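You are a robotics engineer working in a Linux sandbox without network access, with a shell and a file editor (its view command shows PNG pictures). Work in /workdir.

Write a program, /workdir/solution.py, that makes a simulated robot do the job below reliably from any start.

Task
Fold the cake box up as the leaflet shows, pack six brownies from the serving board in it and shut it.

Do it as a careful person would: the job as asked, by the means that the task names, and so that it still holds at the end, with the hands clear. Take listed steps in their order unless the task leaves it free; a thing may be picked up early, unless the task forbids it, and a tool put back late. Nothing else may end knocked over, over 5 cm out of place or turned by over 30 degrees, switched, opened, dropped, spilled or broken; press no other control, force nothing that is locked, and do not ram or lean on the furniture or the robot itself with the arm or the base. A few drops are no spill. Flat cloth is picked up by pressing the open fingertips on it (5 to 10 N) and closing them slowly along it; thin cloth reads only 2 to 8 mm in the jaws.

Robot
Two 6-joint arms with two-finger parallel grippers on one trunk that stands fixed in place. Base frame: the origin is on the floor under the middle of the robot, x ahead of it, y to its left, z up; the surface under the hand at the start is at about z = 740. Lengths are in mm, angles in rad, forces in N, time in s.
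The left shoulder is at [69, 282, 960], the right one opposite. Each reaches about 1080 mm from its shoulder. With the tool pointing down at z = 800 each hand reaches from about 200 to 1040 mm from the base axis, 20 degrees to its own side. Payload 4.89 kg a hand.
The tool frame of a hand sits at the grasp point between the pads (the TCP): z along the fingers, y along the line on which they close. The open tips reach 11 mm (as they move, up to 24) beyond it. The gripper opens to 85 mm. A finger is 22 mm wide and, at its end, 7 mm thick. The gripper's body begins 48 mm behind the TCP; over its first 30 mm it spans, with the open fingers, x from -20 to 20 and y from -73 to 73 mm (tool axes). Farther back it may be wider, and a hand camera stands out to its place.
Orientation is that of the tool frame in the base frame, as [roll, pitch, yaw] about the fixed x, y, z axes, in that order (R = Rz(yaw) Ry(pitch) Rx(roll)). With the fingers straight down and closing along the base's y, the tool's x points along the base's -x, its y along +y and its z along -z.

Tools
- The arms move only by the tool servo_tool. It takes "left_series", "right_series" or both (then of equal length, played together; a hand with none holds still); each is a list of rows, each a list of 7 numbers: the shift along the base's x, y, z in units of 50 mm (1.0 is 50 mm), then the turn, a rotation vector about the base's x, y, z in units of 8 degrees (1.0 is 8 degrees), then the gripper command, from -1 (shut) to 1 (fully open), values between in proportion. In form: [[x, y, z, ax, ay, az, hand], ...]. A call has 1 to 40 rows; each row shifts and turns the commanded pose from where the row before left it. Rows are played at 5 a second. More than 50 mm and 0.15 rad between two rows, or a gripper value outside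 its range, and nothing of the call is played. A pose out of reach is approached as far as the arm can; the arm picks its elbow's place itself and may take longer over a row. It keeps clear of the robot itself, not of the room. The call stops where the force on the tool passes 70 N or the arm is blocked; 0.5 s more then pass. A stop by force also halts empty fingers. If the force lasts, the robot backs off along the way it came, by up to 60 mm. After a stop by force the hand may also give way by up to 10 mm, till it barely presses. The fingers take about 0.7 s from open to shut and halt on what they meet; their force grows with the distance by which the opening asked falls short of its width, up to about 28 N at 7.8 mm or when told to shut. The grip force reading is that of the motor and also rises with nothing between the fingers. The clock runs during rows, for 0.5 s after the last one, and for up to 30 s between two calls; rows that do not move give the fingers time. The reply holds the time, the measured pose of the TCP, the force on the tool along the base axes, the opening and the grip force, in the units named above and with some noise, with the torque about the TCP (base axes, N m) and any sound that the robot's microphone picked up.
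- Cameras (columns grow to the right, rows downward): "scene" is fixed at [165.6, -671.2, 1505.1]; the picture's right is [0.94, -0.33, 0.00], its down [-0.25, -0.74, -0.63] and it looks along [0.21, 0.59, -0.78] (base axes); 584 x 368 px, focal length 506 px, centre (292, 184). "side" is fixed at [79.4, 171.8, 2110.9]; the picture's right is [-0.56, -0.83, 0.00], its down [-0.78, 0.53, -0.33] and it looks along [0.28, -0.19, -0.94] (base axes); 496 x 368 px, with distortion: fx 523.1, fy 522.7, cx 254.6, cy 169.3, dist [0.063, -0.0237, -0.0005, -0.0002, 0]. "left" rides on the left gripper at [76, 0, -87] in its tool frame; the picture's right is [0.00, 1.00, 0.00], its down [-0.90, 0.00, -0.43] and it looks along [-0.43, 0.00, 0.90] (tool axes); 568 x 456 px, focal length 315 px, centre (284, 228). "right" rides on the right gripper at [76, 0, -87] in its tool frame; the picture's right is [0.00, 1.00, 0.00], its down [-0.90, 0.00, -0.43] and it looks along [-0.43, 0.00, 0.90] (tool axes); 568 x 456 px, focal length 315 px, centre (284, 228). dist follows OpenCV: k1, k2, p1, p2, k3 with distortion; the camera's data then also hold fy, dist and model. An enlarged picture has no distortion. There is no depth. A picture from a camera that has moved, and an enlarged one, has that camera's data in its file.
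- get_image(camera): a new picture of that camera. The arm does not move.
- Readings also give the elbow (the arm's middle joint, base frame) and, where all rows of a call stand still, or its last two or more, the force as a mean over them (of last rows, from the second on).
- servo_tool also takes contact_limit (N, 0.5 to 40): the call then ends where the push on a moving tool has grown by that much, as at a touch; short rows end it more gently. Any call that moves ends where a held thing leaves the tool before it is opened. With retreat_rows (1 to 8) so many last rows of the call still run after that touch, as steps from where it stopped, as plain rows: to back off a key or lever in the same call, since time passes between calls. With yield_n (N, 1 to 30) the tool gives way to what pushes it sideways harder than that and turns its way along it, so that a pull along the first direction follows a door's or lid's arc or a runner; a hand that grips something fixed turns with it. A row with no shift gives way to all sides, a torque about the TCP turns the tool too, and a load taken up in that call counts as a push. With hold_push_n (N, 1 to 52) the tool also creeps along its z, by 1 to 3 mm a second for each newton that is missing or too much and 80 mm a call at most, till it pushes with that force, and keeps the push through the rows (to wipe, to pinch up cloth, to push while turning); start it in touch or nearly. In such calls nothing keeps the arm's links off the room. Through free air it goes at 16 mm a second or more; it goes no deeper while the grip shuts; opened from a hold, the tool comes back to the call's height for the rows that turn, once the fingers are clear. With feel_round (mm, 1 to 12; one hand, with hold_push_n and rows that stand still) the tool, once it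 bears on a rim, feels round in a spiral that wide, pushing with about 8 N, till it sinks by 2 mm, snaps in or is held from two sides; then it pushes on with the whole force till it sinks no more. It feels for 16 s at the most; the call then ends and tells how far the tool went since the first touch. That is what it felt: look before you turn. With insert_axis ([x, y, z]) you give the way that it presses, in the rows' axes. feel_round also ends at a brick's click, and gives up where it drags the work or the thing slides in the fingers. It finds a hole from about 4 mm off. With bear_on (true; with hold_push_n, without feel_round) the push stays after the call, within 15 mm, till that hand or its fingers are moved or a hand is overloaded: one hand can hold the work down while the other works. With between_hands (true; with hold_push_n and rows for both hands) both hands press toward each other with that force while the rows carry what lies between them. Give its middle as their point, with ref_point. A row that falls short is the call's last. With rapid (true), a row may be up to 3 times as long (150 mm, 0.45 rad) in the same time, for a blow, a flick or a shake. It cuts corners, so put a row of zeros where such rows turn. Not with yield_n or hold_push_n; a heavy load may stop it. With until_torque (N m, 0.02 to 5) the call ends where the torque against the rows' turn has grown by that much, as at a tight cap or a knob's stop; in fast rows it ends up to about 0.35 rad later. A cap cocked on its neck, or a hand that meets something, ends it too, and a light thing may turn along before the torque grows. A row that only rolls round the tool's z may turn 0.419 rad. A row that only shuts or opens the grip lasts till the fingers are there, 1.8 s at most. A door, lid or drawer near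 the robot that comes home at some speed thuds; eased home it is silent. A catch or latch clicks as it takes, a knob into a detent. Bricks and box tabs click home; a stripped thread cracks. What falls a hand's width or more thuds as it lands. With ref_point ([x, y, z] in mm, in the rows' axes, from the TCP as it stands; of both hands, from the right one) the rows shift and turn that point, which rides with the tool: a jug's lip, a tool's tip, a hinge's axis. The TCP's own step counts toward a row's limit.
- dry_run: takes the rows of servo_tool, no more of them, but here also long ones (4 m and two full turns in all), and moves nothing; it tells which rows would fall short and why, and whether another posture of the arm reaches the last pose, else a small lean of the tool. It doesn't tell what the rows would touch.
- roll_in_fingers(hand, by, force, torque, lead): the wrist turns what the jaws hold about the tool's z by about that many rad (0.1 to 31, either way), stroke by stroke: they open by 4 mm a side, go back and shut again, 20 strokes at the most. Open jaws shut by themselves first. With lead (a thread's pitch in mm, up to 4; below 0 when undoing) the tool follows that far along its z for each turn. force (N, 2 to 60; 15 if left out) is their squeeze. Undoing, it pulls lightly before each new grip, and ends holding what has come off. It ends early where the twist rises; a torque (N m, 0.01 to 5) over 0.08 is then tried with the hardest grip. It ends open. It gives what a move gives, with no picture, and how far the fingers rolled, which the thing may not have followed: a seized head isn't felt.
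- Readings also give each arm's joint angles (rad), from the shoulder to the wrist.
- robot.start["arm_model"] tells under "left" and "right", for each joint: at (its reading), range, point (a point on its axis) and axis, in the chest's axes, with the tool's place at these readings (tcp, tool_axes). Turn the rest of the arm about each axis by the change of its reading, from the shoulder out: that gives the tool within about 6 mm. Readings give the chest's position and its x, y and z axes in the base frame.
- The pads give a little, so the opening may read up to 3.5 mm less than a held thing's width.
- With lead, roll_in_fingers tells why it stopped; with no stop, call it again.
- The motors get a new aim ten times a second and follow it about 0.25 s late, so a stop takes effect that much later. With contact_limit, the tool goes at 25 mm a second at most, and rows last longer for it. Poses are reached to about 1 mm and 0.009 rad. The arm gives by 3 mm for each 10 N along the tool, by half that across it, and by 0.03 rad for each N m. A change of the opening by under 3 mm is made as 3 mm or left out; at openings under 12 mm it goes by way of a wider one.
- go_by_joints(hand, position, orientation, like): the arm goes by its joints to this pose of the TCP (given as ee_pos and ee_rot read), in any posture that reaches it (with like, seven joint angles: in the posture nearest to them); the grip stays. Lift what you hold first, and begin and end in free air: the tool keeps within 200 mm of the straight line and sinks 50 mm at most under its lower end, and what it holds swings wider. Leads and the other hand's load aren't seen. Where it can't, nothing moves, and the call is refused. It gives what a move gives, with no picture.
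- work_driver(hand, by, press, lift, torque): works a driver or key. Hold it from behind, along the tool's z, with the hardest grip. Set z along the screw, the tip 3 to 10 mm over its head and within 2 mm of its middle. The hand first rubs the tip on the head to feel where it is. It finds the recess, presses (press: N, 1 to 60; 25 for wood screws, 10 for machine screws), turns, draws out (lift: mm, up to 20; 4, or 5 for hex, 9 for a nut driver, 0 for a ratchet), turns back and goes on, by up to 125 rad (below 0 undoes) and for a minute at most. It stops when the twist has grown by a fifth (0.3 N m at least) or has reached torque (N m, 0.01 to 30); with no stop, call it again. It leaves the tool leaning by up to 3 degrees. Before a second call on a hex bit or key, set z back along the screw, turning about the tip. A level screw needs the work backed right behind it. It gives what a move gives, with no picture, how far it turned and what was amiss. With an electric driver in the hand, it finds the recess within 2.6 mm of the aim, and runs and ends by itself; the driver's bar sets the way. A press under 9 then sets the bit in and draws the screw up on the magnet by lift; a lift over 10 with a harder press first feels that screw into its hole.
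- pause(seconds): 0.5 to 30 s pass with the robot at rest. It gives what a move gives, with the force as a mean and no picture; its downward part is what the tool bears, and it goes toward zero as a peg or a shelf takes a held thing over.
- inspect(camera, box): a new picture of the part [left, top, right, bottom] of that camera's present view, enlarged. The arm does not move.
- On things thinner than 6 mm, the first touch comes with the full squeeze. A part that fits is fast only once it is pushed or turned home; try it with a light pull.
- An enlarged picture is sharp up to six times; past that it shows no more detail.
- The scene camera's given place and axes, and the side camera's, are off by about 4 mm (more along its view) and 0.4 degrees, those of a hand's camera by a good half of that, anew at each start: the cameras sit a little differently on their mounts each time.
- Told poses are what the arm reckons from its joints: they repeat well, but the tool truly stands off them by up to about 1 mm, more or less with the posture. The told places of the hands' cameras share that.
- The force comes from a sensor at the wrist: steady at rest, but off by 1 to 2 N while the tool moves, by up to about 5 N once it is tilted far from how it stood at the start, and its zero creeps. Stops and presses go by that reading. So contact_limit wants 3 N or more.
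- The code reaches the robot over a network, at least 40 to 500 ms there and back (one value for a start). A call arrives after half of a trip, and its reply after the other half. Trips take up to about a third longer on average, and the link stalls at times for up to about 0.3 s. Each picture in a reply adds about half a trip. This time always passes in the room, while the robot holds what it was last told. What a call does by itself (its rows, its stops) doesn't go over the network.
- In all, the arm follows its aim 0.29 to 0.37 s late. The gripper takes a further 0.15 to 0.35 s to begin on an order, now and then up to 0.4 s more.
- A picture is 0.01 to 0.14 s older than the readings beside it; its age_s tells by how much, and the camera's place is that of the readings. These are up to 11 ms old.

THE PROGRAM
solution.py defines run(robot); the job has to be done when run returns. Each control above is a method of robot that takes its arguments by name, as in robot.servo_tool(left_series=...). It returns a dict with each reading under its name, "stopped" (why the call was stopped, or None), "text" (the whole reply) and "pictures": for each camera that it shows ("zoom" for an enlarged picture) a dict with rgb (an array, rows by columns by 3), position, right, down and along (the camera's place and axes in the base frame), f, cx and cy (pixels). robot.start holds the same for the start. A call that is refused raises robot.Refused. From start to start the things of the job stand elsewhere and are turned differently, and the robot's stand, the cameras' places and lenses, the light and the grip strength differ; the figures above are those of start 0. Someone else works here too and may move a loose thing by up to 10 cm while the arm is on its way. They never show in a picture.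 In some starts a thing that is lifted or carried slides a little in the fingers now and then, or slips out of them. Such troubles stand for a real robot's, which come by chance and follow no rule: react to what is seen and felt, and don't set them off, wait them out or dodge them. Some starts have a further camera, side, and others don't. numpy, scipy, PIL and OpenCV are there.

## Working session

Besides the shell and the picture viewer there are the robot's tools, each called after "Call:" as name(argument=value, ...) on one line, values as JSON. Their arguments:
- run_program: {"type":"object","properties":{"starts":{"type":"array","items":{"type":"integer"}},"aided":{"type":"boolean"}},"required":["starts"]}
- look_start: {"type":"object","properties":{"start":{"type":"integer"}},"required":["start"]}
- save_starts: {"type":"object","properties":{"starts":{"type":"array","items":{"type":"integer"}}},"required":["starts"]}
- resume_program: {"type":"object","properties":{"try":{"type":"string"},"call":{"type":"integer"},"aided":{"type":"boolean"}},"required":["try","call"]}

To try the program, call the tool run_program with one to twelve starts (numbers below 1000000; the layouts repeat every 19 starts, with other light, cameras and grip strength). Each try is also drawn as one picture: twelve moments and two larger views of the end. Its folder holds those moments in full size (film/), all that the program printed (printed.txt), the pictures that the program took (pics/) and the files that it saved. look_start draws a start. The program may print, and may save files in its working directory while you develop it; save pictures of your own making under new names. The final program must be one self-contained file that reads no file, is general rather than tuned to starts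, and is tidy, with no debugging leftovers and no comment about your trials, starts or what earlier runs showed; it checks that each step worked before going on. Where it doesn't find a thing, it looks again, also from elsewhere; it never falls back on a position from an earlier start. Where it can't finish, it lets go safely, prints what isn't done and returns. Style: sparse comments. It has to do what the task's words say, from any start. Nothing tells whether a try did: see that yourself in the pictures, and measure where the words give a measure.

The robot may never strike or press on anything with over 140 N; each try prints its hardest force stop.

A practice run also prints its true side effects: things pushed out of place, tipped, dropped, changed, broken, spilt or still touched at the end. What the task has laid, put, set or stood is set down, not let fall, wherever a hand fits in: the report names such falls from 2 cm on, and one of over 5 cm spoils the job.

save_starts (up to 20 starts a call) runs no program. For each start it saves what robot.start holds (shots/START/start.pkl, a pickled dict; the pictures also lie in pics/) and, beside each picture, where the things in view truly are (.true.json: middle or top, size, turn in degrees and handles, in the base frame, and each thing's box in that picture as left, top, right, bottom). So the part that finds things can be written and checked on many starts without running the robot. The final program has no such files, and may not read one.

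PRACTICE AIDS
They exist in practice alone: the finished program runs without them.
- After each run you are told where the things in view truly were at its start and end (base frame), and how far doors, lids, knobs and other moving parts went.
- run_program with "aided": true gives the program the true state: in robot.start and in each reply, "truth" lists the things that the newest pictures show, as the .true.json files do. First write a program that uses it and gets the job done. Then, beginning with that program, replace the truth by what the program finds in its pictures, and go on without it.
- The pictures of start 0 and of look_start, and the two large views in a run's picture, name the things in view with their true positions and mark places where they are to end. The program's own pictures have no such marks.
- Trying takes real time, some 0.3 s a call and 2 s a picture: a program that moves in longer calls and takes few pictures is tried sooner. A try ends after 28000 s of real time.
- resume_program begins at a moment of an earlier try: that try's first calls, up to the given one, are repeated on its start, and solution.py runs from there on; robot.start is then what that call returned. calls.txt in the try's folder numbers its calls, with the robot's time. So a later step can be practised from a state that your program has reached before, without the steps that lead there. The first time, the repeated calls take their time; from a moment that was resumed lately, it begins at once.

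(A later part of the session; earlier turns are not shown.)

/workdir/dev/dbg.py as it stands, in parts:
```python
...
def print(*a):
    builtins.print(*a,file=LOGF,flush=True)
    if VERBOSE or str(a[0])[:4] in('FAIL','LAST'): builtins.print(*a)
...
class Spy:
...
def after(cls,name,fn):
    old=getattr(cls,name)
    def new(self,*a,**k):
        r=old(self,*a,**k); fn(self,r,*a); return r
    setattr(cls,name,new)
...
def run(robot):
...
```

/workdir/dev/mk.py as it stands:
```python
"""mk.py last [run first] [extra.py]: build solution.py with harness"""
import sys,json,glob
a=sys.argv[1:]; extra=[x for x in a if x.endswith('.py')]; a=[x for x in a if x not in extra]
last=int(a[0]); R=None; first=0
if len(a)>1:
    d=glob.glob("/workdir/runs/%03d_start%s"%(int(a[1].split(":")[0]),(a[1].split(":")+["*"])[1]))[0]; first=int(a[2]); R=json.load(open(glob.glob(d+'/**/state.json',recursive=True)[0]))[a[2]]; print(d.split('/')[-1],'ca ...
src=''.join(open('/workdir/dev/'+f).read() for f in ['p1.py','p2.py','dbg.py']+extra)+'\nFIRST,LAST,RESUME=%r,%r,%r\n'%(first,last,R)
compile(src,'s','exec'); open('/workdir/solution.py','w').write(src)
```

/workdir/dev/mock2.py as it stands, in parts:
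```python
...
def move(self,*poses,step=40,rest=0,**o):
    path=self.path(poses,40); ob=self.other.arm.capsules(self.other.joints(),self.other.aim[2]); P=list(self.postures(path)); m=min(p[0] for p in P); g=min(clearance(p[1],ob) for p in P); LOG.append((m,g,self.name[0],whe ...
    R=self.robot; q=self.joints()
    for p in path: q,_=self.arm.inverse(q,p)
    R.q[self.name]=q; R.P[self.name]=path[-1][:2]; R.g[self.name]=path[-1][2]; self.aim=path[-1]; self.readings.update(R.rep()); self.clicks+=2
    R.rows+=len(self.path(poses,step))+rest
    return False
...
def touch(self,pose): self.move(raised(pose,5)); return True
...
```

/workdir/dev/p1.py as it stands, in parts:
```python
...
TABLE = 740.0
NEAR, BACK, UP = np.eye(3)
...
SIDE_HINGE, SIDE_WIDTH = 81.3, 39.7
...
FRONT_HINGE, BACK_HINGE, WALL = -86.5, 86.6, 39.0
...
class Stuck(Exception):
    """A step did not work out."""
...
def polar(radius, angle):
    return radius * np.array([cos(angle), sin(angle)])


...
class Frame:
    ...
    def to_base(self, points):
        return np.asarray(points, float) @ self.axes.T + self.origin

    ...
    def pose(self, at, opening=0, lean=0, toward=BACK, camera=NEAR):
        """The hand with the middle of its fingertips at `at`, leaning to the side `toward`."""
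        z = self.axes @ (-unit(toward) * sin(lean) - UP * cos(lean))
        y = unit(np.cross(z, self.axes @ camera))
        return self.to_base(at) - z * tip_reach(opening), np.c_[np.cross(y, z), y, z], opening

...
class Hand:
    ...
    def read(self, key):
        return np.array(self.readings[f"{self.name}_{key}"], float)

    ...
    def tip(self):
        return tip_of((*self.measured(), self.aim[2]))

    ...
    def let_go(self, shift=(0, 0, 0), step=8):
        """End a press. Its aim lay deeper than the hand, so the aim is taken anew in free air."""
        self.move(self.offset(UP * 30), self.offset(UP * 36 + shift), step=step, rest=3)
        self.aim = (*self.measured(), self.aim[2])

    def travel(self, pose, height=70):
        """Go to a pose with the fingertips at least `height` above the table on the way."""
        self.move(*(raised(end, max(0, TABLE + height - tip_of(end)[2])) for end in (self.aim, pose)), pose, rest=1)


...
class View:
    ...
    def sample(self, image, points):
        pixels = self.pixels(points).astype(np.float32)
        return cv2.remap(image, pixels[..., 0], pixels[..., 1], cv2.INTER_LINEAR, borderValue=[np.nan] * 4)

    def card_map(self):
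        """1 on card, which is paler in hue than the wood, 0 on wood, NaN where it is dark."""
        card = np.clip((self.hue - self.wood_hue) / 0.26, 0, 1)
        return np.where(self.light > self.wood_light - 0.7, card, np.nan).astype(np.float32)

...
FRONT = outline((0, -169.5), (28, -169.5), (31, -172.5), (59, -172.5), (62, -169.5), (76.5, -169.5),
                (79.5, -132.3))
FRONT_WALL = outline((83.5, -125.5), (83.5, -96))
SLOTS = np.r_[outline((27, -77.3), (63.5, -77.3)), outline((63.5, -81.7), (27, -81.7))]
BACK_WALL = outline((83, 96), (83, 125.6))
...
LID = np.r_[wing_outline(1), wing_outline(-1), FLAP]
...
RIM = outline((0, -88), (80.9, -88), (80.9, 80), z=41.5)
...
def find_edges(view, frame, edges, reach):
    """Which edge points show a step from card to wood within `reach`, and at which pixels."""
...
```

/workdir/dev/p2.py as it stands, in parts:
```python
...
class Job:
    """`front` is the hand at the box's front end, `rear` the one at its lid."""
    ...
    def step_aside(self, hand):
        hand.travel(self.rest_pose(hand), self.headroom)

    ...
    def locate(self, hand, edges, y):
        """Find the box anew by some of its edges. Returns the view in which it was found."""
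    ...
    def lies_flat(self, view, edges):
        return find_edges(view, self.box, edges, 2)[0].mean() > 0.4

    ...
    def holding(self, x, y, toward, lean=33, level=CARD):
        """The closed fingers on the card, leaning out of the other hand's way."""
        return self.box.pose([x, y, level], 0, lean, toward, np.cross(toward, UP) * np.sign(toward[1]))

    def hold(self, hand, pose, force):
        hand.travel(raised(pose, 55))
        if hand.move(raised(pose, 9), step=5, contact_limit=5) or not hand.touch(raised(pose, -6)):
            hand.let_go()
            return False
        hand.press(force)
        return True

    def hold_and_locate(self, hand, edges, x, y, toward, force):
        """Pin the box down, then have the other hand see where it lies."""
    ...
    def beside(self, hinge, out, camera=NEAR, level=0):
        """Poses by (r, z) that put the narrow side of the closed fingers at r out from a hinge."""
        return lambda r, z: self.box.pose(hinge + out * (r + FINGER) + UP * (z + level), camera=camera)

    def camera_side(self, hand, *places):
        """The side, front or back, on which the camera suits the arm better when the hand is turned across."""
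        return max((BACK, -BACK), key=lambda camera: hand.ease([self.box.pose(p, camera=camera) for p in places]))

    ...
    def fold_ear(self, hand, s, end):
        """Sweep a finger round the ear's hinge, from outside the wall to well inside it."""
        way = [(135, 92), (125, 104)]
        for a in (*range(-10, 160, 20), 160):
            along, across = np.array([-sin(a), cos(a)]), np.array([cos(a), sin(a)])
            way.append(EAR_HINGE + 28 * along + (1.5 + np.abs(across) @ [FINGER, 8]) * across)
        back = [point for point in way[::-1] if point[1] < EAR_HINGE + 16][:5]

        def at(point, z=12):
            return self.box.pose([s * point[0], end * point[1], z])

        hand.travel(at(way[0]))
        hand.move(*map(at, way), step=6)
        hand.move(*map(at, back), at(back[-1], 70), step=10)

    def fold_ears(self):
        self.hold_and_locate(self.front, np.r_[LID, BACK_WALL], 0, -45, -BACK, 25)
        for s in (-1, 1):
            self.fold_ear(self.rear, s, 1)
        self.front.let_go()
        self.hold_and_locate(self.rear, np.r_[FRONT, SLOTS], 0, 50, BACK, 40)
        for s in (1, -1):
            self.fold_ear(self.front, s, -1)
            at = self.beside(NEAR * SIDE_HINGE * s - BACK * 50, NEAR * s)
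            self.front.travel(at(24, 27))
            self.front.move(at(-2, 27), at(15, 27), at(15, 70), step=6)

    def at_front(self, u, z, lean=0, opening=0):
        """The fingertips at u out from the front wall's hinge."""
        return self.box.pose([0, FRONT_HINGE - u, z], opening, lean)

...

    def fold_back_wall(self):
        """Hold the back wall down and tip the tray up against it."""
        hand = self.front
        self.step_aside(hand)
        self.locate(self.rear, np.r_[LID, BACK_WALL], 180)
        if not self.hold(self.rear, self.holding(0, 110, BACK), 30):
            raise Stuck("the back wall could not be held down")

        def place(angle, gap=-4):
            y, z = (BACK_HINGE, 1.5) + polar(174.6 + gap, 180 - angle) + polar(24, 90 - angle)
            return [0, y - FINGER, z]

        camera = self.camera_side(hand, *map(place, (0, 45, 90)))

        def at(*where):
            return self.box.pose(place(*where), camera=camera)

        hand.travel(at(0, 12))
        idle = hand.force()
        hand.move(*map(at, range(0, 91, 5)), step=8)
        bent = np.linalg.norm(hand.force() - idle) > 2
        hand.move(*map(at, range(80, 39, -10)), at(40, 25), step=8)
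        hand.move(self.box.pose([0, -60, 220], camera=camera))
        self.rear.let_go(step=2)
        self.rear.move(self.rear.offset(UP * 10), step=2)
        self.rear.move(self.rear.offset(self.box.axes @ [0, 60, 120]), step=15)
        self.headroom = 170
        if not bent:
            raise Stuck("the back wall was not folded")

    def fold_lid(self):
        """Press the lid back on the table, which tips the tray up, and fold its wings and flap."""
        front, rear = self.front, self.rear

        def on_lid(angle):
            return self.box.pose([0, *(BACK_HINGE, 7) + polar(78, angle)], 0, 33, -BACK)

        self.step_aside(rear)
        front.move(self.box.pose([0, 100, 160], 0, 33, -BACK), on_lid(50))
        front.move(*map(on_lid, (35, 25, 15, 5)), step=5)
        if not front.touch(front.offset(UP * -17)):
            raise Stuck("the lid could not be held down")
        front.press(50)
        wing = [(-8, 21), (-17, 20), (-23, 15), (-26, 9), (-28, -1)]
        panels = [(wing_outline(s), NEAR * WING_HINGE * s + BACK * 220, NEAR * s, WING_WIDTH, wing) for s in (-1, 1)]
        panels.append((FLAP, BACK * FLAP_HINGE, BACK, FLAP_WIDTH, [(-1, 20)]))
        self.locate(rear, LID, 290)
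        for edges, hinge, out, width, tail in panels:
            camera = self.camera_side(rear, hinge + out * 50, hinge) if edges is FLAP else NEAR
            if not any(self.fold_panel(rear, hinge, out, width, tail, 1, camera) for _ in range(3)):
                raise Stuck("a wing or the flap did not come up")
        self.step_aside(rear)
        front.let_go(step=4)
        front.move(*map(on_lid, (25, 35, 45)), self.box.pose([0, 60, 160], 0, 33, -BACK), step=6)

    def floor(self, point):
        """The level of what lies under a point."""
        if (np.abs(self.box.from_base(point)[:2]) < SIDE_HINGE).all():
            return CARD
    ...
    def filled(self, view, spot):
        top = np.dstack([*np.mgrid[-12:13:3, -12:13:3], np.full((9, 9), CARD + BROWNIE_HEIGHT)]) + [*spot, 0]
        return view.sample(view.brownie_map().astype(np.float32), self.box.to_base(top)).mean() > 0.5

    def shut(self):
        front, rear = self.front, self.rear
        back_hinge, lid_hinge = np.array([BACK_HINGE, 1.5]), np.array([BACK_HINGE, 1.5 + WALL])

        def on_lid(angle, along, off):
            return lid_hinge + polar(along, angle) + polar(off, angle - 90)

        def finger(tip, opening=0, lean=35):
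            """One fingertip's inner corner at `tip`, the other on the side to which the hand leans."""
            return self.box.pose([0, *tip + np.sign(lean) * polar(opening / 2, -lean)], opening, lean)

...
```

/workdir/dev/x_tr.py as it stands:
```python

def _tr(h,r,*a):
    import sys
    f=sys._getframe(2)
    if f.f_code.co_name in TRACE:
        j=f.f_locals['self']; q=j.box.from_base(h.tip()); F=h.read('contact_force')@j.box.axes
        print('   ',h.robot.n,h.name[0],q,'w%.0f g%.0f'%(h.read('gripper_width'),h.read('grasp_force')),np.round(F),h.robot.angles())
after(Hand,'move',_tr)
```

```bash
cd /workdir; head -24 runs/060_start0/log.txt | cut -c1-120; grep -n "" runs/060_start0/calls.txt | sed -n '108,126p' | cut -c1-150
```

```text
  loc 111 l [-2.  -0.5] 0.1 f26 
    125 l [  -0.9 -136.5   85. ] w84 g0 [-0.  0. -2.] bw=1 fw=31 inw=36 wtop=39
    126 l [ -0.1 -58.4  65.9] w85 g4 [-2. -6. -7.] fw=91 inw=36 wtop=39
    127 l [ -0.5 -74.7  47.8] w30 g1 [-0. -4. -1.] fw=95 inw=36 wtop=39
    128 l [ -0.8 -79.2  42.2] w16 g1 [-1. -3. -3.] fw=94 inw=36 wtop=39
    129 l [ -0.7 -79.3  40.4] w17 g2 [-1. -4.  4.] fw=95 inw=36 wtop=40
    130 l [ -0.7 -79.   38.8] w18 g7 [-0. -6. 17.] fw=95 inw=31 wtop=46
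  STOP 131 stopped in row 4 (left hand): the held thing left the tool; the commanded pose is now the measured one
  STOP 132 stopped in row 4 (left hand): the held thing left the tool; the commanded pose is now the measured one
    132 l [ -1.2 -79.6  38.1] w18 g6 [ 1. -4.  3.] fw=94 inw=30 wtop=51
  STOP 133 stopped in row 9 (left hand): the held thing left the tool; the commanded pose is now the measured one
  STOP 134 stopped in row 4 (left hand): the held thing left the tool; the commanded pose is now the measured one
  STOP 135 stopped in row 3 (left hand): the held thing left the tool; the commanded pose is now the measured one
  STOP 136 stopped in row 3 (left hand): the held thing left the tool; the commanded pose is now the measured one
  STOP 137 stopped in row 3 (left hand): the held thing left the tool; the commanded pose is now the measured one
  STOP 138 stopped in row 3 (left hand): the held thing left the tool; the commanded pose is now the measured one
    138 l [ -2.5 -81.7  36.8] w17 g3 [-1. -3.  4.] fw=91 inw=23 wtop=69
    139 l [ -0.  -72.7  39. ] w42 g4 [-2. -6. -7.] fw=91 inw=26 wtop=49
    140 l [ -0.2 -70.8  34.1] w39 g3 [-1. -6.  1.] fw=91 inw=34 wtop=54
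    141 l [ -0.4 -71.8  28.2] w34 g2 [ 1. -5.  4.] fw=91 inw=46 wtop=63
    142 l [ -0.5 -72.5  22.3] w30 g4 [-0. -6.  5.] fw=91 inw=61 wtop=68
  STOP 143 stopped in row 7 (left hand): the held thing left the tool; the commanded pose is now the measured one
    144 l [ -0.1 -76.   14.2] w29 g2 [-1. -0.  3.] fw=91 inw=63 wtop=87
    145 l [  0.1 -79.8  14.3] w27 g9 [1. 3. 4.] fw=90 inw=71 wtop=87
108:108 296.8 s servo_tool
109:109 298.0 s pause
110:110 300.4 s servo_tool
111:111 300.6 s get_image
112:112 304.9 s servo_tool
113:113 306.8 s servo_tool
114:114 315.6 s servo_tool
115:115 316.9 s servo_tool
116:116 322.1 s servo_tool
117:117 325.8 s servo_tool
118:118 330.0 s servo_tool
119:119 333.1 s servo_tool
120:120 336.5 s servo_tool
121:121 341.4 s servo_tool
122:122 343.4 s servo_tool
123:123 344.9 s servo_tool
124:124 346.5 s servo_tool
125:125 348.8 s servo_tool
126:126 353.9 s servo_tool
```

```bash
cd /workdir/dev; cat > x_exp.py <<'E'

def crease_front(self):
    hand, pinch = self.front, self.at_front
    self.locate(hand, np.r_[FRONT, FRONT_WALL, SLOTS], -70)
    camera = self.camera_side(hand, [0, -190, 0], [0, -110, 20])
    for _ in range(3):
        at = self.beside(BACK * FRONT_HINGE, -BACK, camera)
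        hand.travel(at(90, 5))
        if hand.touch(at(90, -5)):
            at = self.beside(BACK * FRONT_HINGE, -BACK, camera, hand.tip()[2] - TABLE)
        hand.move(at(90, 0.3), at(76, 0), *(at(*polar(76 - 0.15 * a, a)) for a in range(5, 41, 5)),
                  at(92, 48), at(90, 1), step=4)
        hand.move(*(at(*p) for p in ((83, 1), (80, 4), (76, 14), (70, 24), (63, 31))), step=4, rest=1)
        hand.move(*(at(*p) for p in ((47, 37), (32, 34), (20, 27), (14, 22))), step=4, rest=1)
        hand.move(at(32, 32), at(80, 28), at(90, 70), step=8)
        hand.move(pinch(46, 70, 0, 64), pinch(46, 13, 0, 64), rest=2)
        hand.move(pinch(40, 13), step=1.5, rest=4)
        if hand.read("gripper_width") > 1.5:
            break
        hand.move(pinch(41, 70))
    else:
        raise Stuck("the front wall did not come up")
    hand.move(*(pinch(*polar(WALL, a) + (0, 1.5) + polar(12, 90 + a / 2), a / 2) for a in range(10, 61, 10)), step=4, rest=2)
    hand.move(pinch(29, 40, 15), step=4)
    hand.move(pinch(29, 40, 15, 50), rest=3)
    hand.move(pinch(25, 100, 0, 64), step=15)

def roll_front(self):
    hand = self.front

    def jaws(inner, outer):
        return self.box.jaws(*((FRONT_HINGE - u, z) for u, z in (inner, outer)))

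    def wide(outer, slant=130, opening=84):
        return jaws(outer + polar(opening, slant), outer)

    def rocked(lean, opening, depth=26):
        outer = (0, 41) + polar(depth, lean - 90)
        return jaws(outer - polar(opening, lean), outer)

    self.crease_front()
    hand.clicks = 0
    hand.move(wide((85, 60), 145), rest=3)
    hand.move(wide((48, 9)), wide((30, 11)), wide((18, 19)), wide((-2, 27)), step=5)
    for inner, outer in (((-32, 47), 24), ((-31, 37), 21), ((-28, 27), 19)):
        hand.move(jaws(inner, (-1.5, outer)), step=3, rest=3)
    for lean, opening in ((8, 31), (18, 30), (18, 25), (18, 20), (18, 15), (18, 10)):
        hand.move(rocked(lean, opening), step=1, rest=3)
    hand.move(rocked(18, 24), self.at_front(-3.5, 19, 0, 30), step=1, rest=3)
    hand.move(self.at_front(-3.5, 70, 0, 30), step=15)
    hand.move(self.at_front(-5, 70), rest=4)
    hand.move(self.at_front(-5, 30), step=3, contact_limit=20)
    hand.move(self.at_front(-5, 90), step=15)
Job.roll_front=roll_front
Job.crease_front=crease_front
TRACE=['roll_front','crease_front']
VERBOSE=False
_a=Spy.angles
Spy.angles=lambda s:re.sub(r'[LR](be|fe|s)=-?[0-9]* ?','',_a(s))
E
python mk.py 3 59:0 3 x_tr.py x_exp.py
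```

```text
059_start0 call 108
```

Call:
resume_program(try="059_start0", call=108, aided=true)

```text
start 0: the program ran to its end; ended at 390 s after 32 calls; force stops 0; side effects: brownie box is still touched; picture: runs/061_start0/film.png
truly, at the start (base frame, mm): cake box middle [374.0, -56.0, 742.0], turned 175.0 degrees; brownie middle [551.0, 113.0, 759.0], turned -96.0 degrees; cake box inside top [373.0, -57.0, 743.0], turned 175.0 degrees; brownie middle [552.0, 40.0, 759.0], turned -91.0 degrees; brownie middle [551.0, 185.0, 759.0], turned -89.0 degrees; brownie middle [545.0, -175.0, 759.0], turned -90.0 degrees; brownie middle [544.0, -31.0, 759.0], turned -87.0 degrees; brownie middle [544.0, -103.0, 759.0], turned -94.0 degrees; fir tree middle [649.0, 438.0, 790.0], turned -90.0 degrees; fence panel middle [605.0, 438.0, 766.0], turned -90.0 degrees; snowman head middle [553.0, 413.0, 767.0], turned -90.0 degrees; snowman body middle [553.0, 463.0, 766.0], turned -90.0 degrees; fir tree middle [649.0, 532.0, 790.0], turned -90.0 degrees; candy stick middle [553.0, 511.0, 776.0], turned -90.0 degrees; leaflet middle [737.0, -6.0, 873.0], turned -89.0 degrees; slotted rack middle [565.0, 485.0, 750.0], turned -90.0 degrees
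truly, at the end (base frame, mm): cake box middle [355.0, 59.0, 741.0], turned 180.0 degrees; brownie middle [551.0, 113.0, 759.0], turned -96.0 degrees; cake box inside top [355.0, 57.0, 743.0], turned 180.0 degrees; brownie middle [552.0, 40.0, 759.0], turned -91.0 degrees; brownie middle [551.0, 185.0, 759.0], turned -89.0 degrees; brownie middle [545.0, -175.0, 759.0], turned -90.0 degrees; brownie middle [544.0, -31.0, 759.0], turned -87.0 degrees; brownie middle [544.0, -103.0, 759.0], turned -94.0 degrees; cake box back wall middle [354.0, -48.0, 742.0], turned to 0.6 degrees (shut 90.0, open 0.0); cake box right back ear middle [295.0, -28.0, 761.0], turned to 81.8 degrees (shut 90.0, open 0.0); cake box left back ear middle [414.0, -28.0, 761.0], turned to 81.8 degrees (shut 90.0, open 0.0); cake box wall top middle [355.0, 142.0, 780.0], turned to 90.9 degrees (shut 90.0, open 0.0); cake box inner wall middle [355.0, 138.0, 761.0], turned to 88.0 degrees (shut 90.0, open 0.0); cake box front wall middle [355.0, 146.0, 761.0], turned to 89.2 degrees (shut 90.0, open 0.0); cake box right side middle [273.0, 59.0, 761.0], turned to 89.0 degrees (shut 90.0, open 0.0); cake box left side middle [436.0, 59.0, 761.0], turned to 89.6 degrees (shut 90.0, open 0.0)
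truly, parts that move: cake box back wall turns from 90 (shut) to 0 (open) degrees: 0.4 at the start, 0.4 to 1 on the way, 0.6 at the end; cake box right back ear turns from 90 (shut) to 0 (open) degrees: 81.9 at the start, 81.8 to 81.9 on the way, 81.8 at the end; cake box left back ear turns from 90 (shut) to 0 (open) degrees: 81.9 at the start, 81.8 to 81.9 on the way, 81.8 at the end; cake box left side turns from 90 (shut) to 0 (open) degrees: 88.8 at the start, 85.4 to 89.6 on the way, 89.6 at the end; cake box left front ear turns from 90 (shut) to 0 (open) degrees: 81.2 at the start, 81.1 to 106.2 on the way, 89.5 at the end; cake box right side turns from 90 (shut) to 0 (open) degrees: 86 at the start, 85.1 to 89 on the way, 89 at the end; cake box lid turns from 90 (shut) to 0 (open) degrees: -0.4 at the start, -0.4 to -0.4 on the way, -0.4 at the end; cake box front wall turns from 90 (shut) to 0 (open) degrees: -0.1 at the start, -0.1 to 91.6 on the way, 89.2 at the end
LAST 3 the front wall call 140 t389 bw=1 fw=89 inw=88 wtop=91
```

```bash
cd /workdir; cat $(ls -d runs/* | tail -1)/log.txt | cut -c1-100
```

```text
  loc 111 l [-2.  -0.5] 0.1 f22 
    115 l [  -0.2 -187.     1. ] w0 g22 [1. 1. 0.] fw=1 inw=1 wtop=14
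    116 l [  -0.6 -161.1   31.3] w0 g17 [-0. -4.  1.] fw=8 inw=12 wtop=37
    117 l [  -0.8 -111.8   22.1] w0 g18 [ 0. -3.  2.] fw=3 inw=11 wtop=133
    118 l [  -0.5 -187.2   69.2] w0 g23 [ 1.  1. -0.] fw=1 inw=4 wtop=68
    119 l [  -0.7 -132.6   11.5] w65 g0 [ 1.  1. -0.] fw=1 inw=4 wtop=68
    120 l [  -0.9 -125.8   12.3] w3 g23 [-1.  3.  0.] fw=3 inw=7 wtop=79
    121 l [  -0.5 -100.6   43.2] w3 g23 [ 3. -3. -4.] bw=1 fw=62 inw=2 wtop=57
    122 l [  -0.8 -113.9   37.6] w3 g23 [ 2.  6. -6.] bw=1 fw=42 inw=5 wtop=57
    123 l [  -0.5 -115.2   38.6] w50 g0 [1. 0. 1.] bw=1 fw=29 inw=4 wtop=59
    124 l [   0.1 -111.4   98.9] w64 g0 [ 1.  1. -0.] bw=1 fw=29 inw=4 wtop=59
    125 l [  -0.7 -136.5   83.3] w84 g0 [-0.  0. -2.] bw=1 fw=29 inw=4 wtop=59
    126 l [ -0.7 -58.5  57.1] w85 g3 [-1. -6. -6.] bw=1 fw=90 inw=4 wtop=59
    127 l [ -0.8 -70.2  35.7] w40 g2 [ 1. -4.  4.] fw=92 inw=6 wtop=72
    128 l [ -1.2 -71.   31.1] w36 g4 [ 2. -6.  7.] fw=91 inw=14 wtop=82
    129 l [ -1.3 -72.4  23.7] w30 g6 [ 1. -5.  5.] fw=91 inw=23 wtop=98
    130 l [ -1.  -73.9  13.2] w33 g3 [ 1. -2.  4.] fw=91 inw=45 wtop=99
    131 l [ -1.2 -77.9  12.7] w33 g7 [ 2. -1. 10.] fw=91 inw=54 wtop=98
    132 l [ -1.1 -79.1  12.7] w31 g15 [1. 5. 7.] bw=1 fw=90 inw=62 wtop=94
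    133 l [ -0.9 -82.4  13.6] w24 g14 [-0.  3.  6.] bw=1 fw=91 inw=91 wtop=75
    134 l [ -1.  -85.5  14.4] w18 g10 [-0.  1.  6.] bw=1 fw=91 inw=108 wtop=69
    135 l [ -1.  -86.3  14.5] w16 g15 [1. 4. 4.] bw=1 fw=91 inw=109 wtop=71
   136 heard: click, click
    136 l [ -1.1 -82.5  17.6] w30 g0 [0. 0. 0.] bw=1 fw=89 inw=96 wtop=83
    137 l [ -0.7 -82.2  68.8] w30 g0 [0. 0. 0.] bw=1 fw=89 inw=96 wtop=83
    138 l [ -0.9 -80.6  69. ] w0 g22 [ 0.  1. -0.] bw=1 fw=89 inw=96 wtop=83
    139 l [ -0.3 -80.6  42. ] w0 g22 [1. 0. 2.] bw=1 fw=89 inw=88 wtop=91
    140 l [  0.4 -82.   90.1] w0 g23 [0. 1. 0.] bw=1 fw=89 inw=88 wtop=91
LAST 3 the front wall call 140 t389 bw=1 fw=89 inw=88 wtop=91
```

```bash
cd /workdir/dev; python mk.py 3 59:9 3 x_tr.py x_exp.py
```

```text
059_start9 call 108
```

Call:
resume_program(try="059_start9", call=108, aided=true)

```text
start 9: the program ran to its end; ended at 391 s after 32 calls; force stops 0; side effects: brownie box is still touched; picture: runs/062_start9/film.png
truly, at the start (base frame, mm): cake box middle [500.0, 1.0, 741.0], turned 141.0 degrees; brownie middle [531.0, -291.0, 759.0], turned -136.0 degrees; cake box inside top [499.0, 0.0, 743.0], turned 141.0 degrees; brownie middle [692.0, -147.0, 759.0], turned -137.0 degrees; brownie middle [583.0, -240.0, 759.0], turned -140.0 degrees; brownie middle [796.0, -47.0, 759.0], turned -135.0 degrees; brownie middle [744.0, -97.0, 759.0], turned -142.0 degrees; brownie middle [634.0, -190.0, 759.0], turned -133.0 degrees; leaflet middle [807.0, -335.0, 873.0], turned -140.0 degrees; cake box wall top middle [582.0, 101.0, 741.0], turned to 0.0 degrees (shut 90.0, open 0.0); cake box front wall middle [568.0, 84.0, 741.0], turned to -0.0 degrees (shut 90.0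, open 0.0); cake box inner wall middle [596.0, 119.0, 741.0], turned to 0.0 degrees (shut 90.0, open 0.0); cake box right front ear middle [490.0, 148.0, 741.0], turned to 0.0 degrees (shut 90.0, open 0.0); cake box right side middle [422.0, 65.0, 741.0], turned to 0.0 degrees (shut 90.0, open 0.0); cake box left front ear middle [646.0, 21.0, 741.0], turned to 0.0 degrees (shut 90.0, open 0.0); cake box left side middle [579.0, -63.0, 741.0], turned to 0.0 degrees (shut 90.0, open 0.0)
truly, at the end (base frame, mm): cake box middle [660.0, 93.0, 741.0], turned 133.0 degrees; brownie middle [531.0, -291.0, 759.0], turned -136.0 degrees; cake box inside top [659.0, 92.0, 743.0], turned 133.0 degrees; brownie middle [692.0, -147.0, 759.0], turned -137.0 degrees; brownie middle [583.0, -240.0, 759.0], turned -140.0 degrees; brownie middle [796.0, -47.0, 759.0], turned -135.0 degrees; brownie middle [744.0, -97.0, 759.0], turned -142.0 degrees; brownie middle [634.0, -190.0, 759.0], turned -133.0 degrees; cake box back wall middle [582.0, 20.0, 742.0], turned to 0.6 degrees (shut 90.0, open 0.0); cake box right back ear middle [555.0, 77.0, 761.0], turned to 80.6 degrees (shut 90.0, open 0.0); cake box left back ear middle [638.0, -10.0, 761.0], turned to 81.9 degrees (shut 90.0, open 0.0); cake box wall top middle [721.0, 150.0, 780.0], turned to 90.7 degrees (shut 90.0, open 0.0); cake box inner wall middle [718.0, 147.0, 761.0], turned to 88.2 degrees (shut 90.0, open 0.0); cake box front wall middle [723.0, 152.0, 761.0], turned to 89.2 degrees (shut 90.0, open 0.0); cake box right side middle [604.0, 152.0, 761.0], turned to 89.1 degrees (shut 90.0, open 0.0); cake box left side middle [716.0, 33.0, 761.0], turned to 89.0 degrees (shut 90.0, open 0.0)
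truly, parts that move: cake box wall top turns from 90 (shut) to 0 (open) degrees: 0 at the start, 0 to 132.8 on the way, 90.7 at the end; cake box front wall turns from 90 (shut) to 0 (open) degrees: -0 at the start, -0.1 to 91.4 on the way, 89.2 at the end; cake box inner wall turns from 90 (shut) to 0 (open) degrees: 0 at the start, -1.4 to 109.4 on the way, 88.2 at the end; cake box right front ear turns from 90 (shut) to 0 (open) degrees: 0 at the start, -51.2 to 156.9 on the way, 89.5 at the end; cake box right side turns from 90 (shut) to 0 (open) degrees: 0 at the start, 0 to 152.6 on the way, 89.1 at the end; cake box left front ear turns from 90 (shut) to 0 (open) degrees: 0 at the start, -26.3 to 158.5 on the way, 89.5 at the end; cake box left side turns from 90 (shut) to 0 (open) degrees: 0 at the start, 0 to 145.7 on the way, 89 at the end; light switch rocker turns from -7 (shut) to 7 (open) degrees: 7 at the start, 7 to 7 on the way, 7 at the end
LAST 3 the front wall call 140 t390 bw=1 fw=89 inw=88 wtop=91
```

```bash
cd /workdir; cat $(ls -d runs/* | tail -1)/log.txt | cut -c1-100
```

```text
  loc 111 l [0.8 0.7] -0.3 f34 
    115 l [  -1.  -187.1    1.3] w0 g14 [-0. -0.  0.] inw=-1 wtop=12
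    116 l [  -0.3 -163.1   32.7] w0 g11 [-1. -6.  2.] fw=6 inw=12 wtop=36
    117 l [  -0.7 -112.1   23.1] w0 g11 [-0. -3.  2.] fw=5 inw=9 wtop=133
    118 l [  -0.6 -187.    68.8] w0 g15 [-0.  0. -0.] fw=1 inw=2 wtop=68
    119 l [  -0.5 -131.7   11.3] w64 g0 [-0.  1. -0.] fw=1 inw=2 wtop=68
    120 l [  -0.9 -125.5   11.7] w3 g16 [-1.  3.  0.] fw=4 inw=5 wtop=81
    121 l [ -1.2 -99.7  42.9] w3 g16 [ 1. -1. -4.] fw=63 wtop=58
    122 l [  -1.2 -112.7   36.7] w3 g16 [ 0.  6. -6.] bw=1 fw=43 inw=3 wtop=58
    123 l [  -1.9 -114.3   38.8] w50 g0 [-0.  1. -1.] bw=1 fw=30 inw=1 wtop=60
    124 l [  -0.8 -109.9   98.8] w64 g0 [-1.  0.  0.] bw=1 fw=30 inw=1 wtop=60
    125 l [  -1.7 -135.7   83.4] w84 g0 [ 0. -3. -1.] bw=1 fw=30 inw=1 wtop=60
    126 l [ -1.2 -59.   57.3] w85 g3 [ -0. -10.  -4.] bw=1 fw=88 inw=1 wtop=60
    127 l [ -1.4 -70.3  36.6] w40 g3 [-0. -7.  6.] fw=91 inw=6 wtop=71
    128 l [ -1.6 -71.1  31. ] w35 g2 [ 0. -7.  6.] fw=91 inw=9 wtop=86
    129 l [ -1.8 -72.7  25.6] w30 g4 [ 1. -6.  8.] fw=91 inw=17 wtop=99
    130 l [ -1.4 -72.4  10.7] w37 g13 [0. 4. 0.] fw=90 inw=39 wtop=98
    131 l [ -1.3 -77.9   9.3] w36 g12 [ 0.  5. -0.] fw=90 inw=50 wtop=98
    132 l [ -1.4 -80.1  10.5] w30 g11 [1. 5. 0.] bw=1 fw=91 inw=76 wtop=84
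    133 l [ -1.5 -82.7  11.1] w26 g11 [ 2.  5. -0.] bw=1 fw=91 inw=92 wtop=74
    134 l [ -1.6 -86.   12.7] w19 g8 [ 2.  2. -0.] bw=1 fw=90 inw=108 wtop=69
    135 l [ -1.7 -86.7  12.8] w17 g12 [ 1.  5. -0.] bw=1 fw=91 inw=109 wtop=71
   136 heard: click, click
    136 l [ -2.  -81.1  17.1] w31 g0 [ 1. -0.  0.] bw=1 fw=89 inw=97 wtop=82
    137 l [ -1.5 -81.1  68.3] w31 g0 [ 0. -0. -1.] bw=1 fw=89 inw=97 wtop=82
    138 l [ -1.7 -80.1  68.1] w0 g17 [ 0. -0. -0.] bw=1 fw=89 inw=97 wtop=82
    139 l [ -2.3 -79.6  42. ] w0 g17 [ 0. -1.  3.] bw=1 fw=89 inw=88 wtop=91
    140 l [  0.4 -81.8  89.1] w0 g17 [-1. -1. -1.] bw=1 fw=89 inw=88 wtop=91
LAST 3 the front wall call 140 t390 bw=1 fw=89 inw=88 wtop=91
```

```bash
cd /workdir/dev; cp p2.py p2_old.py; python - <<'E'
s=open('p2.py').read()
a=s.index('    def crease_front(self):'); b=s.index('    def fold_back_wall(self):')
new='''    def crease_front(self):
        """Bend the crease at the wall's top far over, then lift the front wall by the inner wall."""
        hand, pinch = self.front, self.at_front
        camera = self.camera_side(hand, [0, -190, 0], [0, -110, 20])
        for _ in range(3):
            at = self.beside(BACK * FRONT_HINGE, -BACK, camera)
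            hand.travel(at(90, 5))
            if hand.touch(at(90, -5)):
                at = self.beside(BACK * FRONT_HINGE, -BACK, camera, hand.tip()[2] - TABLE)
            hand.move(at(90, 0.3), at(76, 0), *(at(*polar(76 - 0.15 * a, a)) for a in range(5, 41, 5)),
                      at(92, 48), at(90, 1), step=4)
            # The finger rises briskly, so that it is not the inner wall's own crease that gives.
            hand.move(at(83, 1), at(80, 4), at(76, 14), at(70, 24), at(63, 31), at(47, 37), at(32, 34),
                      at(20, 27), at(14, 22), step=4, rest=1)
            hand.move(at(32, 32), at(80, 28), at(90, 70), step=8)
            hand.move(pinch(46, 70, 0, 64), pinch(46, 13, 0, 64), rest=2)
            hand.move(pinch(40, 13), step=1.5, rest=4)
            if hand.read("gripper_width") > 1.5:
                break
            hand.move(pinch(40, 70))
        else:
            raise Stuck("the front wall did not come up")
        hand.move(*(pinch(*polar(WALL, a) + (0, 1.5) + polar(12, 90 + a / 2), a / 2) for a in range(10, 61, 10)),
                  step=4, rest=2)
        hand.move(pinch(29, 40, 15), step=4)
        hand.move(pinch(29, 40, 15, 50), rest=3)
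        hand.move(pinch(25, 100, 0, 64), step=15)

    def roll_front(self):
        """One finger raises the front wall, the other rolls the inner wall over the ears till its tabs click in."""
        hand = self.front

        def jaws(inner, outer):
            return self.box.jaws(*((FRONT_HINGE - u, z) for u, z in (inner, outer)))

        def from_outside(outer, opening=84, slant=130):
            return jaws(outer + polar(opening, slant), outer)

        def from_inside(lean, opening):
            outer = (0, 41) + polar(26, lean - 90)
            return jaws(outer - polar(opening, lean), outer)

        self.crease_front()
        hand.clicks = 0
        for attempt in range(3):
            hand.move(from_outside((85, 60), 84, 145), rest=3)
            hand.move(*map(from_outside, ((48, 9), (30, 11), (18, 19), (-2, 27))), step=5)
            if attempt:
                hand.move(from_outside((-2, 34), 16), step=3, rest=2)
                hand.move(from_outside((-2, 10), 16), step=1, contact_limit=22)
                hand.move(from_outside((-2, 27), 40), step=3, rest=2)
            for inner, outer in (((-32, 47), 24), ((-31, 37), 21), ((-28, 27), 19)):
                hand.move(jaws(inner, (-1.5, outer)), step=3, rest=3)
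            # Closing aslant lifts the tabs over the floor; they spring into their slots as the jaws open.
            lean = 19 + 3 * attempt
            hand.move(from_inside(8, 31), step=1, rest=3)
            for opening in (30, 25, 20, 15, 10):
                hand.move(from_inside(lean, opening), step=1, rest=3)
            hand.move(from_inside(lean, 24), self.at_front(-3.5, 19, 0, 30), step=1, rest=3)
            hand.move(self.at_front(-3.5, 70, 0, 30), step=15)
            hand.move(self.at_front(-5, 70), rest=4)
            hand.move(self.at_front(-5, 30), step=3, contact_limit=20)
            hand.move(self.at_front(-5, 90), step=15)
            if hand.clicks >= 2:
                self.rear.let_go()
                return
        raise Stuck("the tabs did not click into their slots")

'''
s=s[:a]+new+s[b:]
a=s.index('    def fold_ears(self):'); b=s.index('    def at_front(')
new='''    def ear_is_out(self, view, s, end):
        """Whether card shows in the corner over which the unfolded ear stands."""
        corner = np.dstack([*np.mgrid[90:105:2, 102:121:2], np.zeros((8, 10))]) * (s, end, 1)
        return (view.sample(view.card_map(), self.box.to_base(corner)) > 0.6).mean() > 0.3

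    def fold_ears(self):
        for hand, end, edges, y, force in ((self.rear, 1, np.r_[LID, BACK_WALL], -45, 25),
                                           (self.front, -1, np.r_[FRONT, SLOTS], 50, 40)):
            self.hold_and_locate(hand.other, edges, 0, y, -BACK * end, force)
            out = (-end, end)
            for _ in range(3):
                for s in out:
                    self.fold_ear(hand, s, end)
                view = self.locate(hand, edges, 130 if end > 0 else -70)
                out = [s for s in out if self.ear_is_out(view, s, end)]
                if not out:
                    break
            else:
                raise Stuck("an ear did not turn in")
            if hand is self.rear:
                self.front.let_go()

'''
s=s[:a]+new+s[b:]
s=s.replace('''        hand.move(*map(at, back), at(back[-1], 70), step=10)
''','''        hand.move(*map(at, back), at(back[-1], 70), step=10)
        if end < 0:
            # The ear has drawn its side outward; the side has to stand upright for the front wall.
            at = self.beside(NEAR * SIDE_HINGE * s - BACK * 50, NEAR * s)
            hand.travel(at(24, 27))
            hand.move(at(-2, 27), at(15, 27), at(15, 70), step=6)
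''')
open('p2.py','w').write(s)
E
cat > x_roll.py <<'E'
TRACE=['roll_front','crease_front']
_e=Job.ear_is_out
def _eo(s,view,sg,end):
    corner = np.dstack([*np.mgrid[90:105:2, 102:121:2], np.zeros((8, 10))]) * (sg, end, 1)
    print('  earcheck',sg,end,'%.2f'%(view.sample(view.card_map(), s.box.to_base(corner)) > 0.6).mean())
    return _e(s,view,sg,end)
Job.ear_is_out=_eo
_h=Job.hold_and_locate
def _hl(s,hand,edges,*a):
    _h(s,hand,edges,*a)
    if len(a)==4 and a[3]<50:
        for sg in(1,-1): s.ear_is_out(s._view,sg,-1 if hand is s.rear else 1)
Job.hold_and_locate=_hl
after(Job,'locate',lambda j,r,*a:setattr(j,'_view',r))
E
cat m3.py | head -80
```

```text
from mock2 import *
import mock2
for n in eval(sys.argv[1]):
    for Y in eval(sys.argv[2]):
        J=trial(n,Y); best={}
        for m,g,h,w in LOG:
            if m<0.25 or g<7:
                k=w.split('/')[0].split(':')[0][:9]+':'+w.split('/')[-1]+h; o=best.get(k,(9,999)); best[k]=(min(o[0],m),min(o[1],g))
        print(n,'Y%.0f'%J.board.from_base(J.box.origin)[1],'; '.join('%s%s%s'%(k,' m%.2f'%v[0] if v[0]<.25 else '',' g%.0f'%v[1] if v[1]<7 else '') for k,v in sorted(best.items(),key=lambda kv:min(kv[1][0],kv[1][1]/100))[:4]),flush=True)
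```

```bash
cd /workdir/dev; python - <<'E'
s=open('p2.py').read()
s=s.replace('''        for hand, end, edges, y, force in ((self.rear, 1, np.r_[LID, BACK_WALL], -45, 25),
                                           (self.front, -1, np.r_[FRONT, SLOTS], 50, 40)):''','''        for hand, end, edges, wall, y, force in ((self.rear, 1, LID, BACK_WALL, -45, 25),
                                                 (self.front, -1, np.r_[FRONT, SLOTS], FRONT_WALL, 50, 40)):''')
s=s.replace("view = self.locate(hand, edges, 130 if end > 0 else -70)","view = self.locate(hand, np.r_[edges, wall], 130 if end > 0 else -70)")
s=s.replace('''        self.step_aside(hand)
        self.locate(self.rear, np.r_[LID, BACK_WALL], 180)
        if not self.hold(self.rear, self.holding(0, 110, BACK), 30):
            raise Stuck("the back wall could not be held down")
''','''        self.hold_and_locate(self.rear, RIM, 0, 110, BACK, 30)
''')
s=s.replace('''    def shut(self):
        front, rear = self.front, self.rear
''','''    def tuck_in(self):
        """The rear hand swings the lid over and backs the box up; the front hand steers the flap in."""
        front, rear = self.front, self.rear
''')
s=s.replace('''        self.step_aside(rear)
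        self.step_aside(front)

    def steps(self):''','''        self.step_aside(rear)

    def is_shut(self):
        """No brownie shows from above, and from behind the lid does not stand up over the front wall."""
        view = self.locate(self.front, RIM, 0)
        if any(self.filled(view, spot) for spot in self.SPOTS):
            return False
        self.step_aside(self.front)
        self.rear.travel(self.box.pose([-40, 150, 110], 0, 35), self.headroom)
        view = self.rear.view()
        self.step_aside(self.rear)
        return self.lies_flat(view, RIM[RIM[:, 4] < -0.5])

    def shut(self):
        for _ in range(3):
            self.tuck_in()
            if self.is_shut():
                return
        raise Stuck("the lid did not stay shut")

    def steps(self):''')
open('p2.py','w').write(s)
E
cat >> x_roll.py <<'E'
_lf=Job.lies_flat
def _lf2(s,view,edges):
    print('  flat? %.2f'%find_edges(view, s.box, edges, 2)[0].mean()); return _lf(s,view,edges)
Job.lies_flat=_lf2
_n=Spy.note
def _note(s,r):
    old=getattr(s,'allb',None); _n(s,r)
    b=s.now.get('cake box')
    if b and r.get('truth'):
        c=np.array(b['centre'][:2])
        if old is not None and np.linalg.norm(c-old)>12: print('  boxmove',s.n,old,c)
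        s.allb=c
    for line in r.get('text','').split('\n'):
        if 'someone' in line.lower() or 'slip' in line.lower(): print('  TEXT',s.n,line[:150])
Spy.note=_note
E
cat mock2.py
```

```text
"""kinematic mock: python mock2.py starts Ys"""
import sys,pickle,traceback,numpy as np
exec(open('/workdir/dev/p1.py').read()+open('/workdir/dev/p2.py').read())
sys.path.insert(0,'/workdir/dev'); from top import truth
A=np.array
class Mock:
    class Refused(Exception): pass
    def __init__(s,n):
        s.start=pickle.load(open(f'/workdir/shots/{n}/start.pkl','rb')); s.T=truth(n); s.rows=0; s.calls=0
        s.arm={h:Arm(s.start['arm_model'][h],s.start['chest position']) for h in ('left','right')}
        s.q={h:A(s.start[h+'_joint angles'])[Arm.JOINTS] for h in s.arm}; s.g={h:85 for h in s.arm}
        s.P={h:(A(s.start[h+'_ee_pos']),Rotation.from_euler('xyz',s.start[h+'_ee_rot']).as_matrix()) for h in s.arm}; s.k=0
    def rep(s):
        r={'stopped':None,'text':'heard: click, click'}; s.calls+=1
        for h in s.arm:
            r[h+'_ee_pos']=s.P[h][0]; r[h+'_ee_rot']=Rotation.from_matrix(s.P[h][1]).as_euler('xyz'); r[h+'_gripper_width']=s.g[h]; r[h+'_grasp_force']=0
            r[h+'_joint angles']=np.insert(s.q[h],2,0); r[h+'_mean force']=[0,0,0]
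        return r
    def servo_tool(s,**k):
        for h in s.arm:
            for r in k.get(h+'_series',[]):
                assert np.linalg.norm(r[:3])<=1.0001 and np.linalg.norm(r[3:6])*8<8.6
                s.P[h]=(s.P[h][0]+A(r[:3])*50,Rotation.from_rotvec(np.radians(8)*A(r[3:6])).as_matrix()@s.P[h][1]); s.g[h]=(r[6]+1)*42.5
                s.q[h],e=s.arm[h].inverse(s.q[h],s.P[h]); s.rows+=1
            if 'hold_push_n' in k and h+'_series' in k: s.deep=h
        return s.rep()
    def pause(s,**k): return s.rep()
LOG=[]
def where():
    return '/'.join('%s:%d'%(f.name,f.lineno-OFF) for f in traceback.extract_stack() if f.filename=='<string>' and f.name not in('move','travel','<module>','<genexpr>'))
OFF=open('/workdir/dev/p1.py').read().count('\n')
_move=Hand.move
def move(self,*poses,step=40,rest=0,**o):
    path=self.path(poses,40); ob=self.other.arm.capsules(self.other.joints(),self.other.aim[2]); P=list(self.postures(path)); m=min(p[0] for p in P); g=min(clearance(p[1],ob) for p in P); LOG.append((m,g,self.name[0],where()))
    R=self.robot; q=self.joints()
    for p in path: q,_=self.arm.inverse(q,p)
    R.q[self.name]=q; R.P[self.name]=path[-1][:2]; R.g[self.name]=path[-1][2]; self.aim=path[-1]; self.readings.update(R.rep()); self.clicks+=2
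    R.rows+=len(self.path(poses,step))+rest
    return False
Hand.move=move
def touch(self,pose): self.move(raised(pose,5)); return True
Hand.touch=touch
Hand.force=lambda s:np.zeros(3)
Hand.view=lambda s:None
class MJ(Job):
    def survey(s):
        b=s.robot.T['cake box']; s.br=[Frame(*o['centre'][:2],o['yaw']) for o in s.robot.T.values() if o['name']=='brownie']
        blank=Frame(*b['centre'][:2],b['yaw']+90); row=A([f.origin for f in s.br])
        side=-np.sign(blank.from_base(row.mean(0))[0]); s.box=Frame(*blank.origin[:2],blank.heading,side)
        s.front,s.rear=s.hands if side>0 else s.hands[::-1]
        middle=row.mean(0); heading=bearing(np.linalg.svd(row-middle)[2][0])
        s.board=Frame(*middle[:2],s.box.heading+wrap(heading-s.box.heading,180),side)
        if getattr(s,'jit',None) is not None: s.box=s.box.shifted(*s.jit)
        s.mock_calibrate()
    def mock_calibrate(s):
        for hand in s.hands: hand.travel(s.rest_pose(hand),300)
        for hand,y in ((s.rear,110),(s.front,30)):
            s.step_aside(hand.other)
            for t in (0,45,-45): s.look(hand,y,turn=t)
    def locate(s,hand,edges,y): return s.look(hand,y)
    def lies_flat(s,*a): return False
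    def fold_panel(s,*a,**k):
        f=[np.zeros(3),s.box.axes@a[2]*5]; Hand.force=lambda h:f.pop(0); r=Job.fold_panel(s,*a,**k); return r
    def fold_back_wall(s):
        f=[np.zeros(3),UP*5]; Hand.force=lambda h:f.pop(0); Job.fold_back_wall(s)
    def pack(s):
        global find_brownies
        hand=s.front; s.locate(hand,RIM,0); s.loose_brownies=lambda v:[1]; s.seek_brownies()
        for b,spot in zip(sorted(s.br,key=lambda b:s.box.from_base(b.origin)[1]),s.SPOTS):
            find_brownies=lambda *a:[b]; hand=s.pack_one(b,spot); s.locate(hand,RIM,0)
def trial(n,Y,first=0,last=9,jit=None):
    LOG.clear(); R=Mock(n); J=MJ(R); J.Y=Y; J.jit=jit
    for k,(name,step) in enumerate(J.steps()):
        if k<=last: step()
    return J
if __name__=='__main__':
    for n in eval(sys.argv[1]):
        for Y in eval(sys.argv[2]):
            J=trial(n,Y); a=min(LOG,key=lambda l:l[0]); b=min(LOG,key=lambda l:l[1])
            print(n,Y,'side %d hd %.0f'%(J.box.side,J.box.heading),'m %.2f %s %s'%(a[0],*a[2:]),'| g %.0f %s %s'%b[1:],J.robot.rows,J.robot.calls,flush=True)
```

```bash
cd /workdir/dev; python - <<'E'
s=open('mock2.py').read()
s=s.replace("    def lies_flat(s,*a): return False\n","    def lies_flat(s,v,e): return len(e)<45 and e[0,2]>40\n    def ear_is_out(s,*a): return False\n    def filled(s,*a): return False\n")
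s=s.replace("r[h+'_gripper_width']=s.g[h];","r[h+'_gripper_width']=s.g[h]+2;")
open('mock2.py','w').write(s)
E
nproc; (python m3.py "range(0,5)" "[0]" > /tmp/m0.txt 2>&1 & python m3.py "range(5,10)" "[0]" > /tmp/m1.txt 2>&1 & python m3.py "range(10,15)" "[0]" > /tmp/m2.txt 2>&1 & python m3.py "range(15,19)" "[0]" > /tmp/m3.txt 2>&1; wait); cat /tmp/m[0-3].txt | cut -c1-220
```

```text
2
0 Y-50 fold_lid:fold_panel:148r m0.17; shut:tuck_in:509r m0.12; shut:tuck_in:508r m0.12; roll_fron:roll_front:334l m0.16
1 Y-0 
2 Y-30 shut:tuck_in:508r m0.22
3 Y-110 shut:tuck_in:508r m0.23
4 Y-10 
5 Y-50 
6 Y-10 fold_lid:fold_panel:155r m0.25; fold_lid:fold_panel:150r m0.25
7 Y0 
8 Y-70 
9 Y-170 shut:tuck_in:508r m0.23
10 Y-0 
11 Y-10 
12 Y-150 
13 Y-10 shut:tuck_in:513l m0.19; shut:tuck_in:514l m0.19; pack_one:pack_one:432l m0.23
14 Y-170 shut:tuck_in:508r m0.23
15 Y-90 
16 Y-28 fold_back:fold_back_wall:372r m0.23; shut:tuck_in:508l m0.22
17 Y-110 
18 Y-10 
```

```bash
cd /workdir/dev
python mk.py 7 x_tr.py x_roll.py
```

```text
(no output)
```

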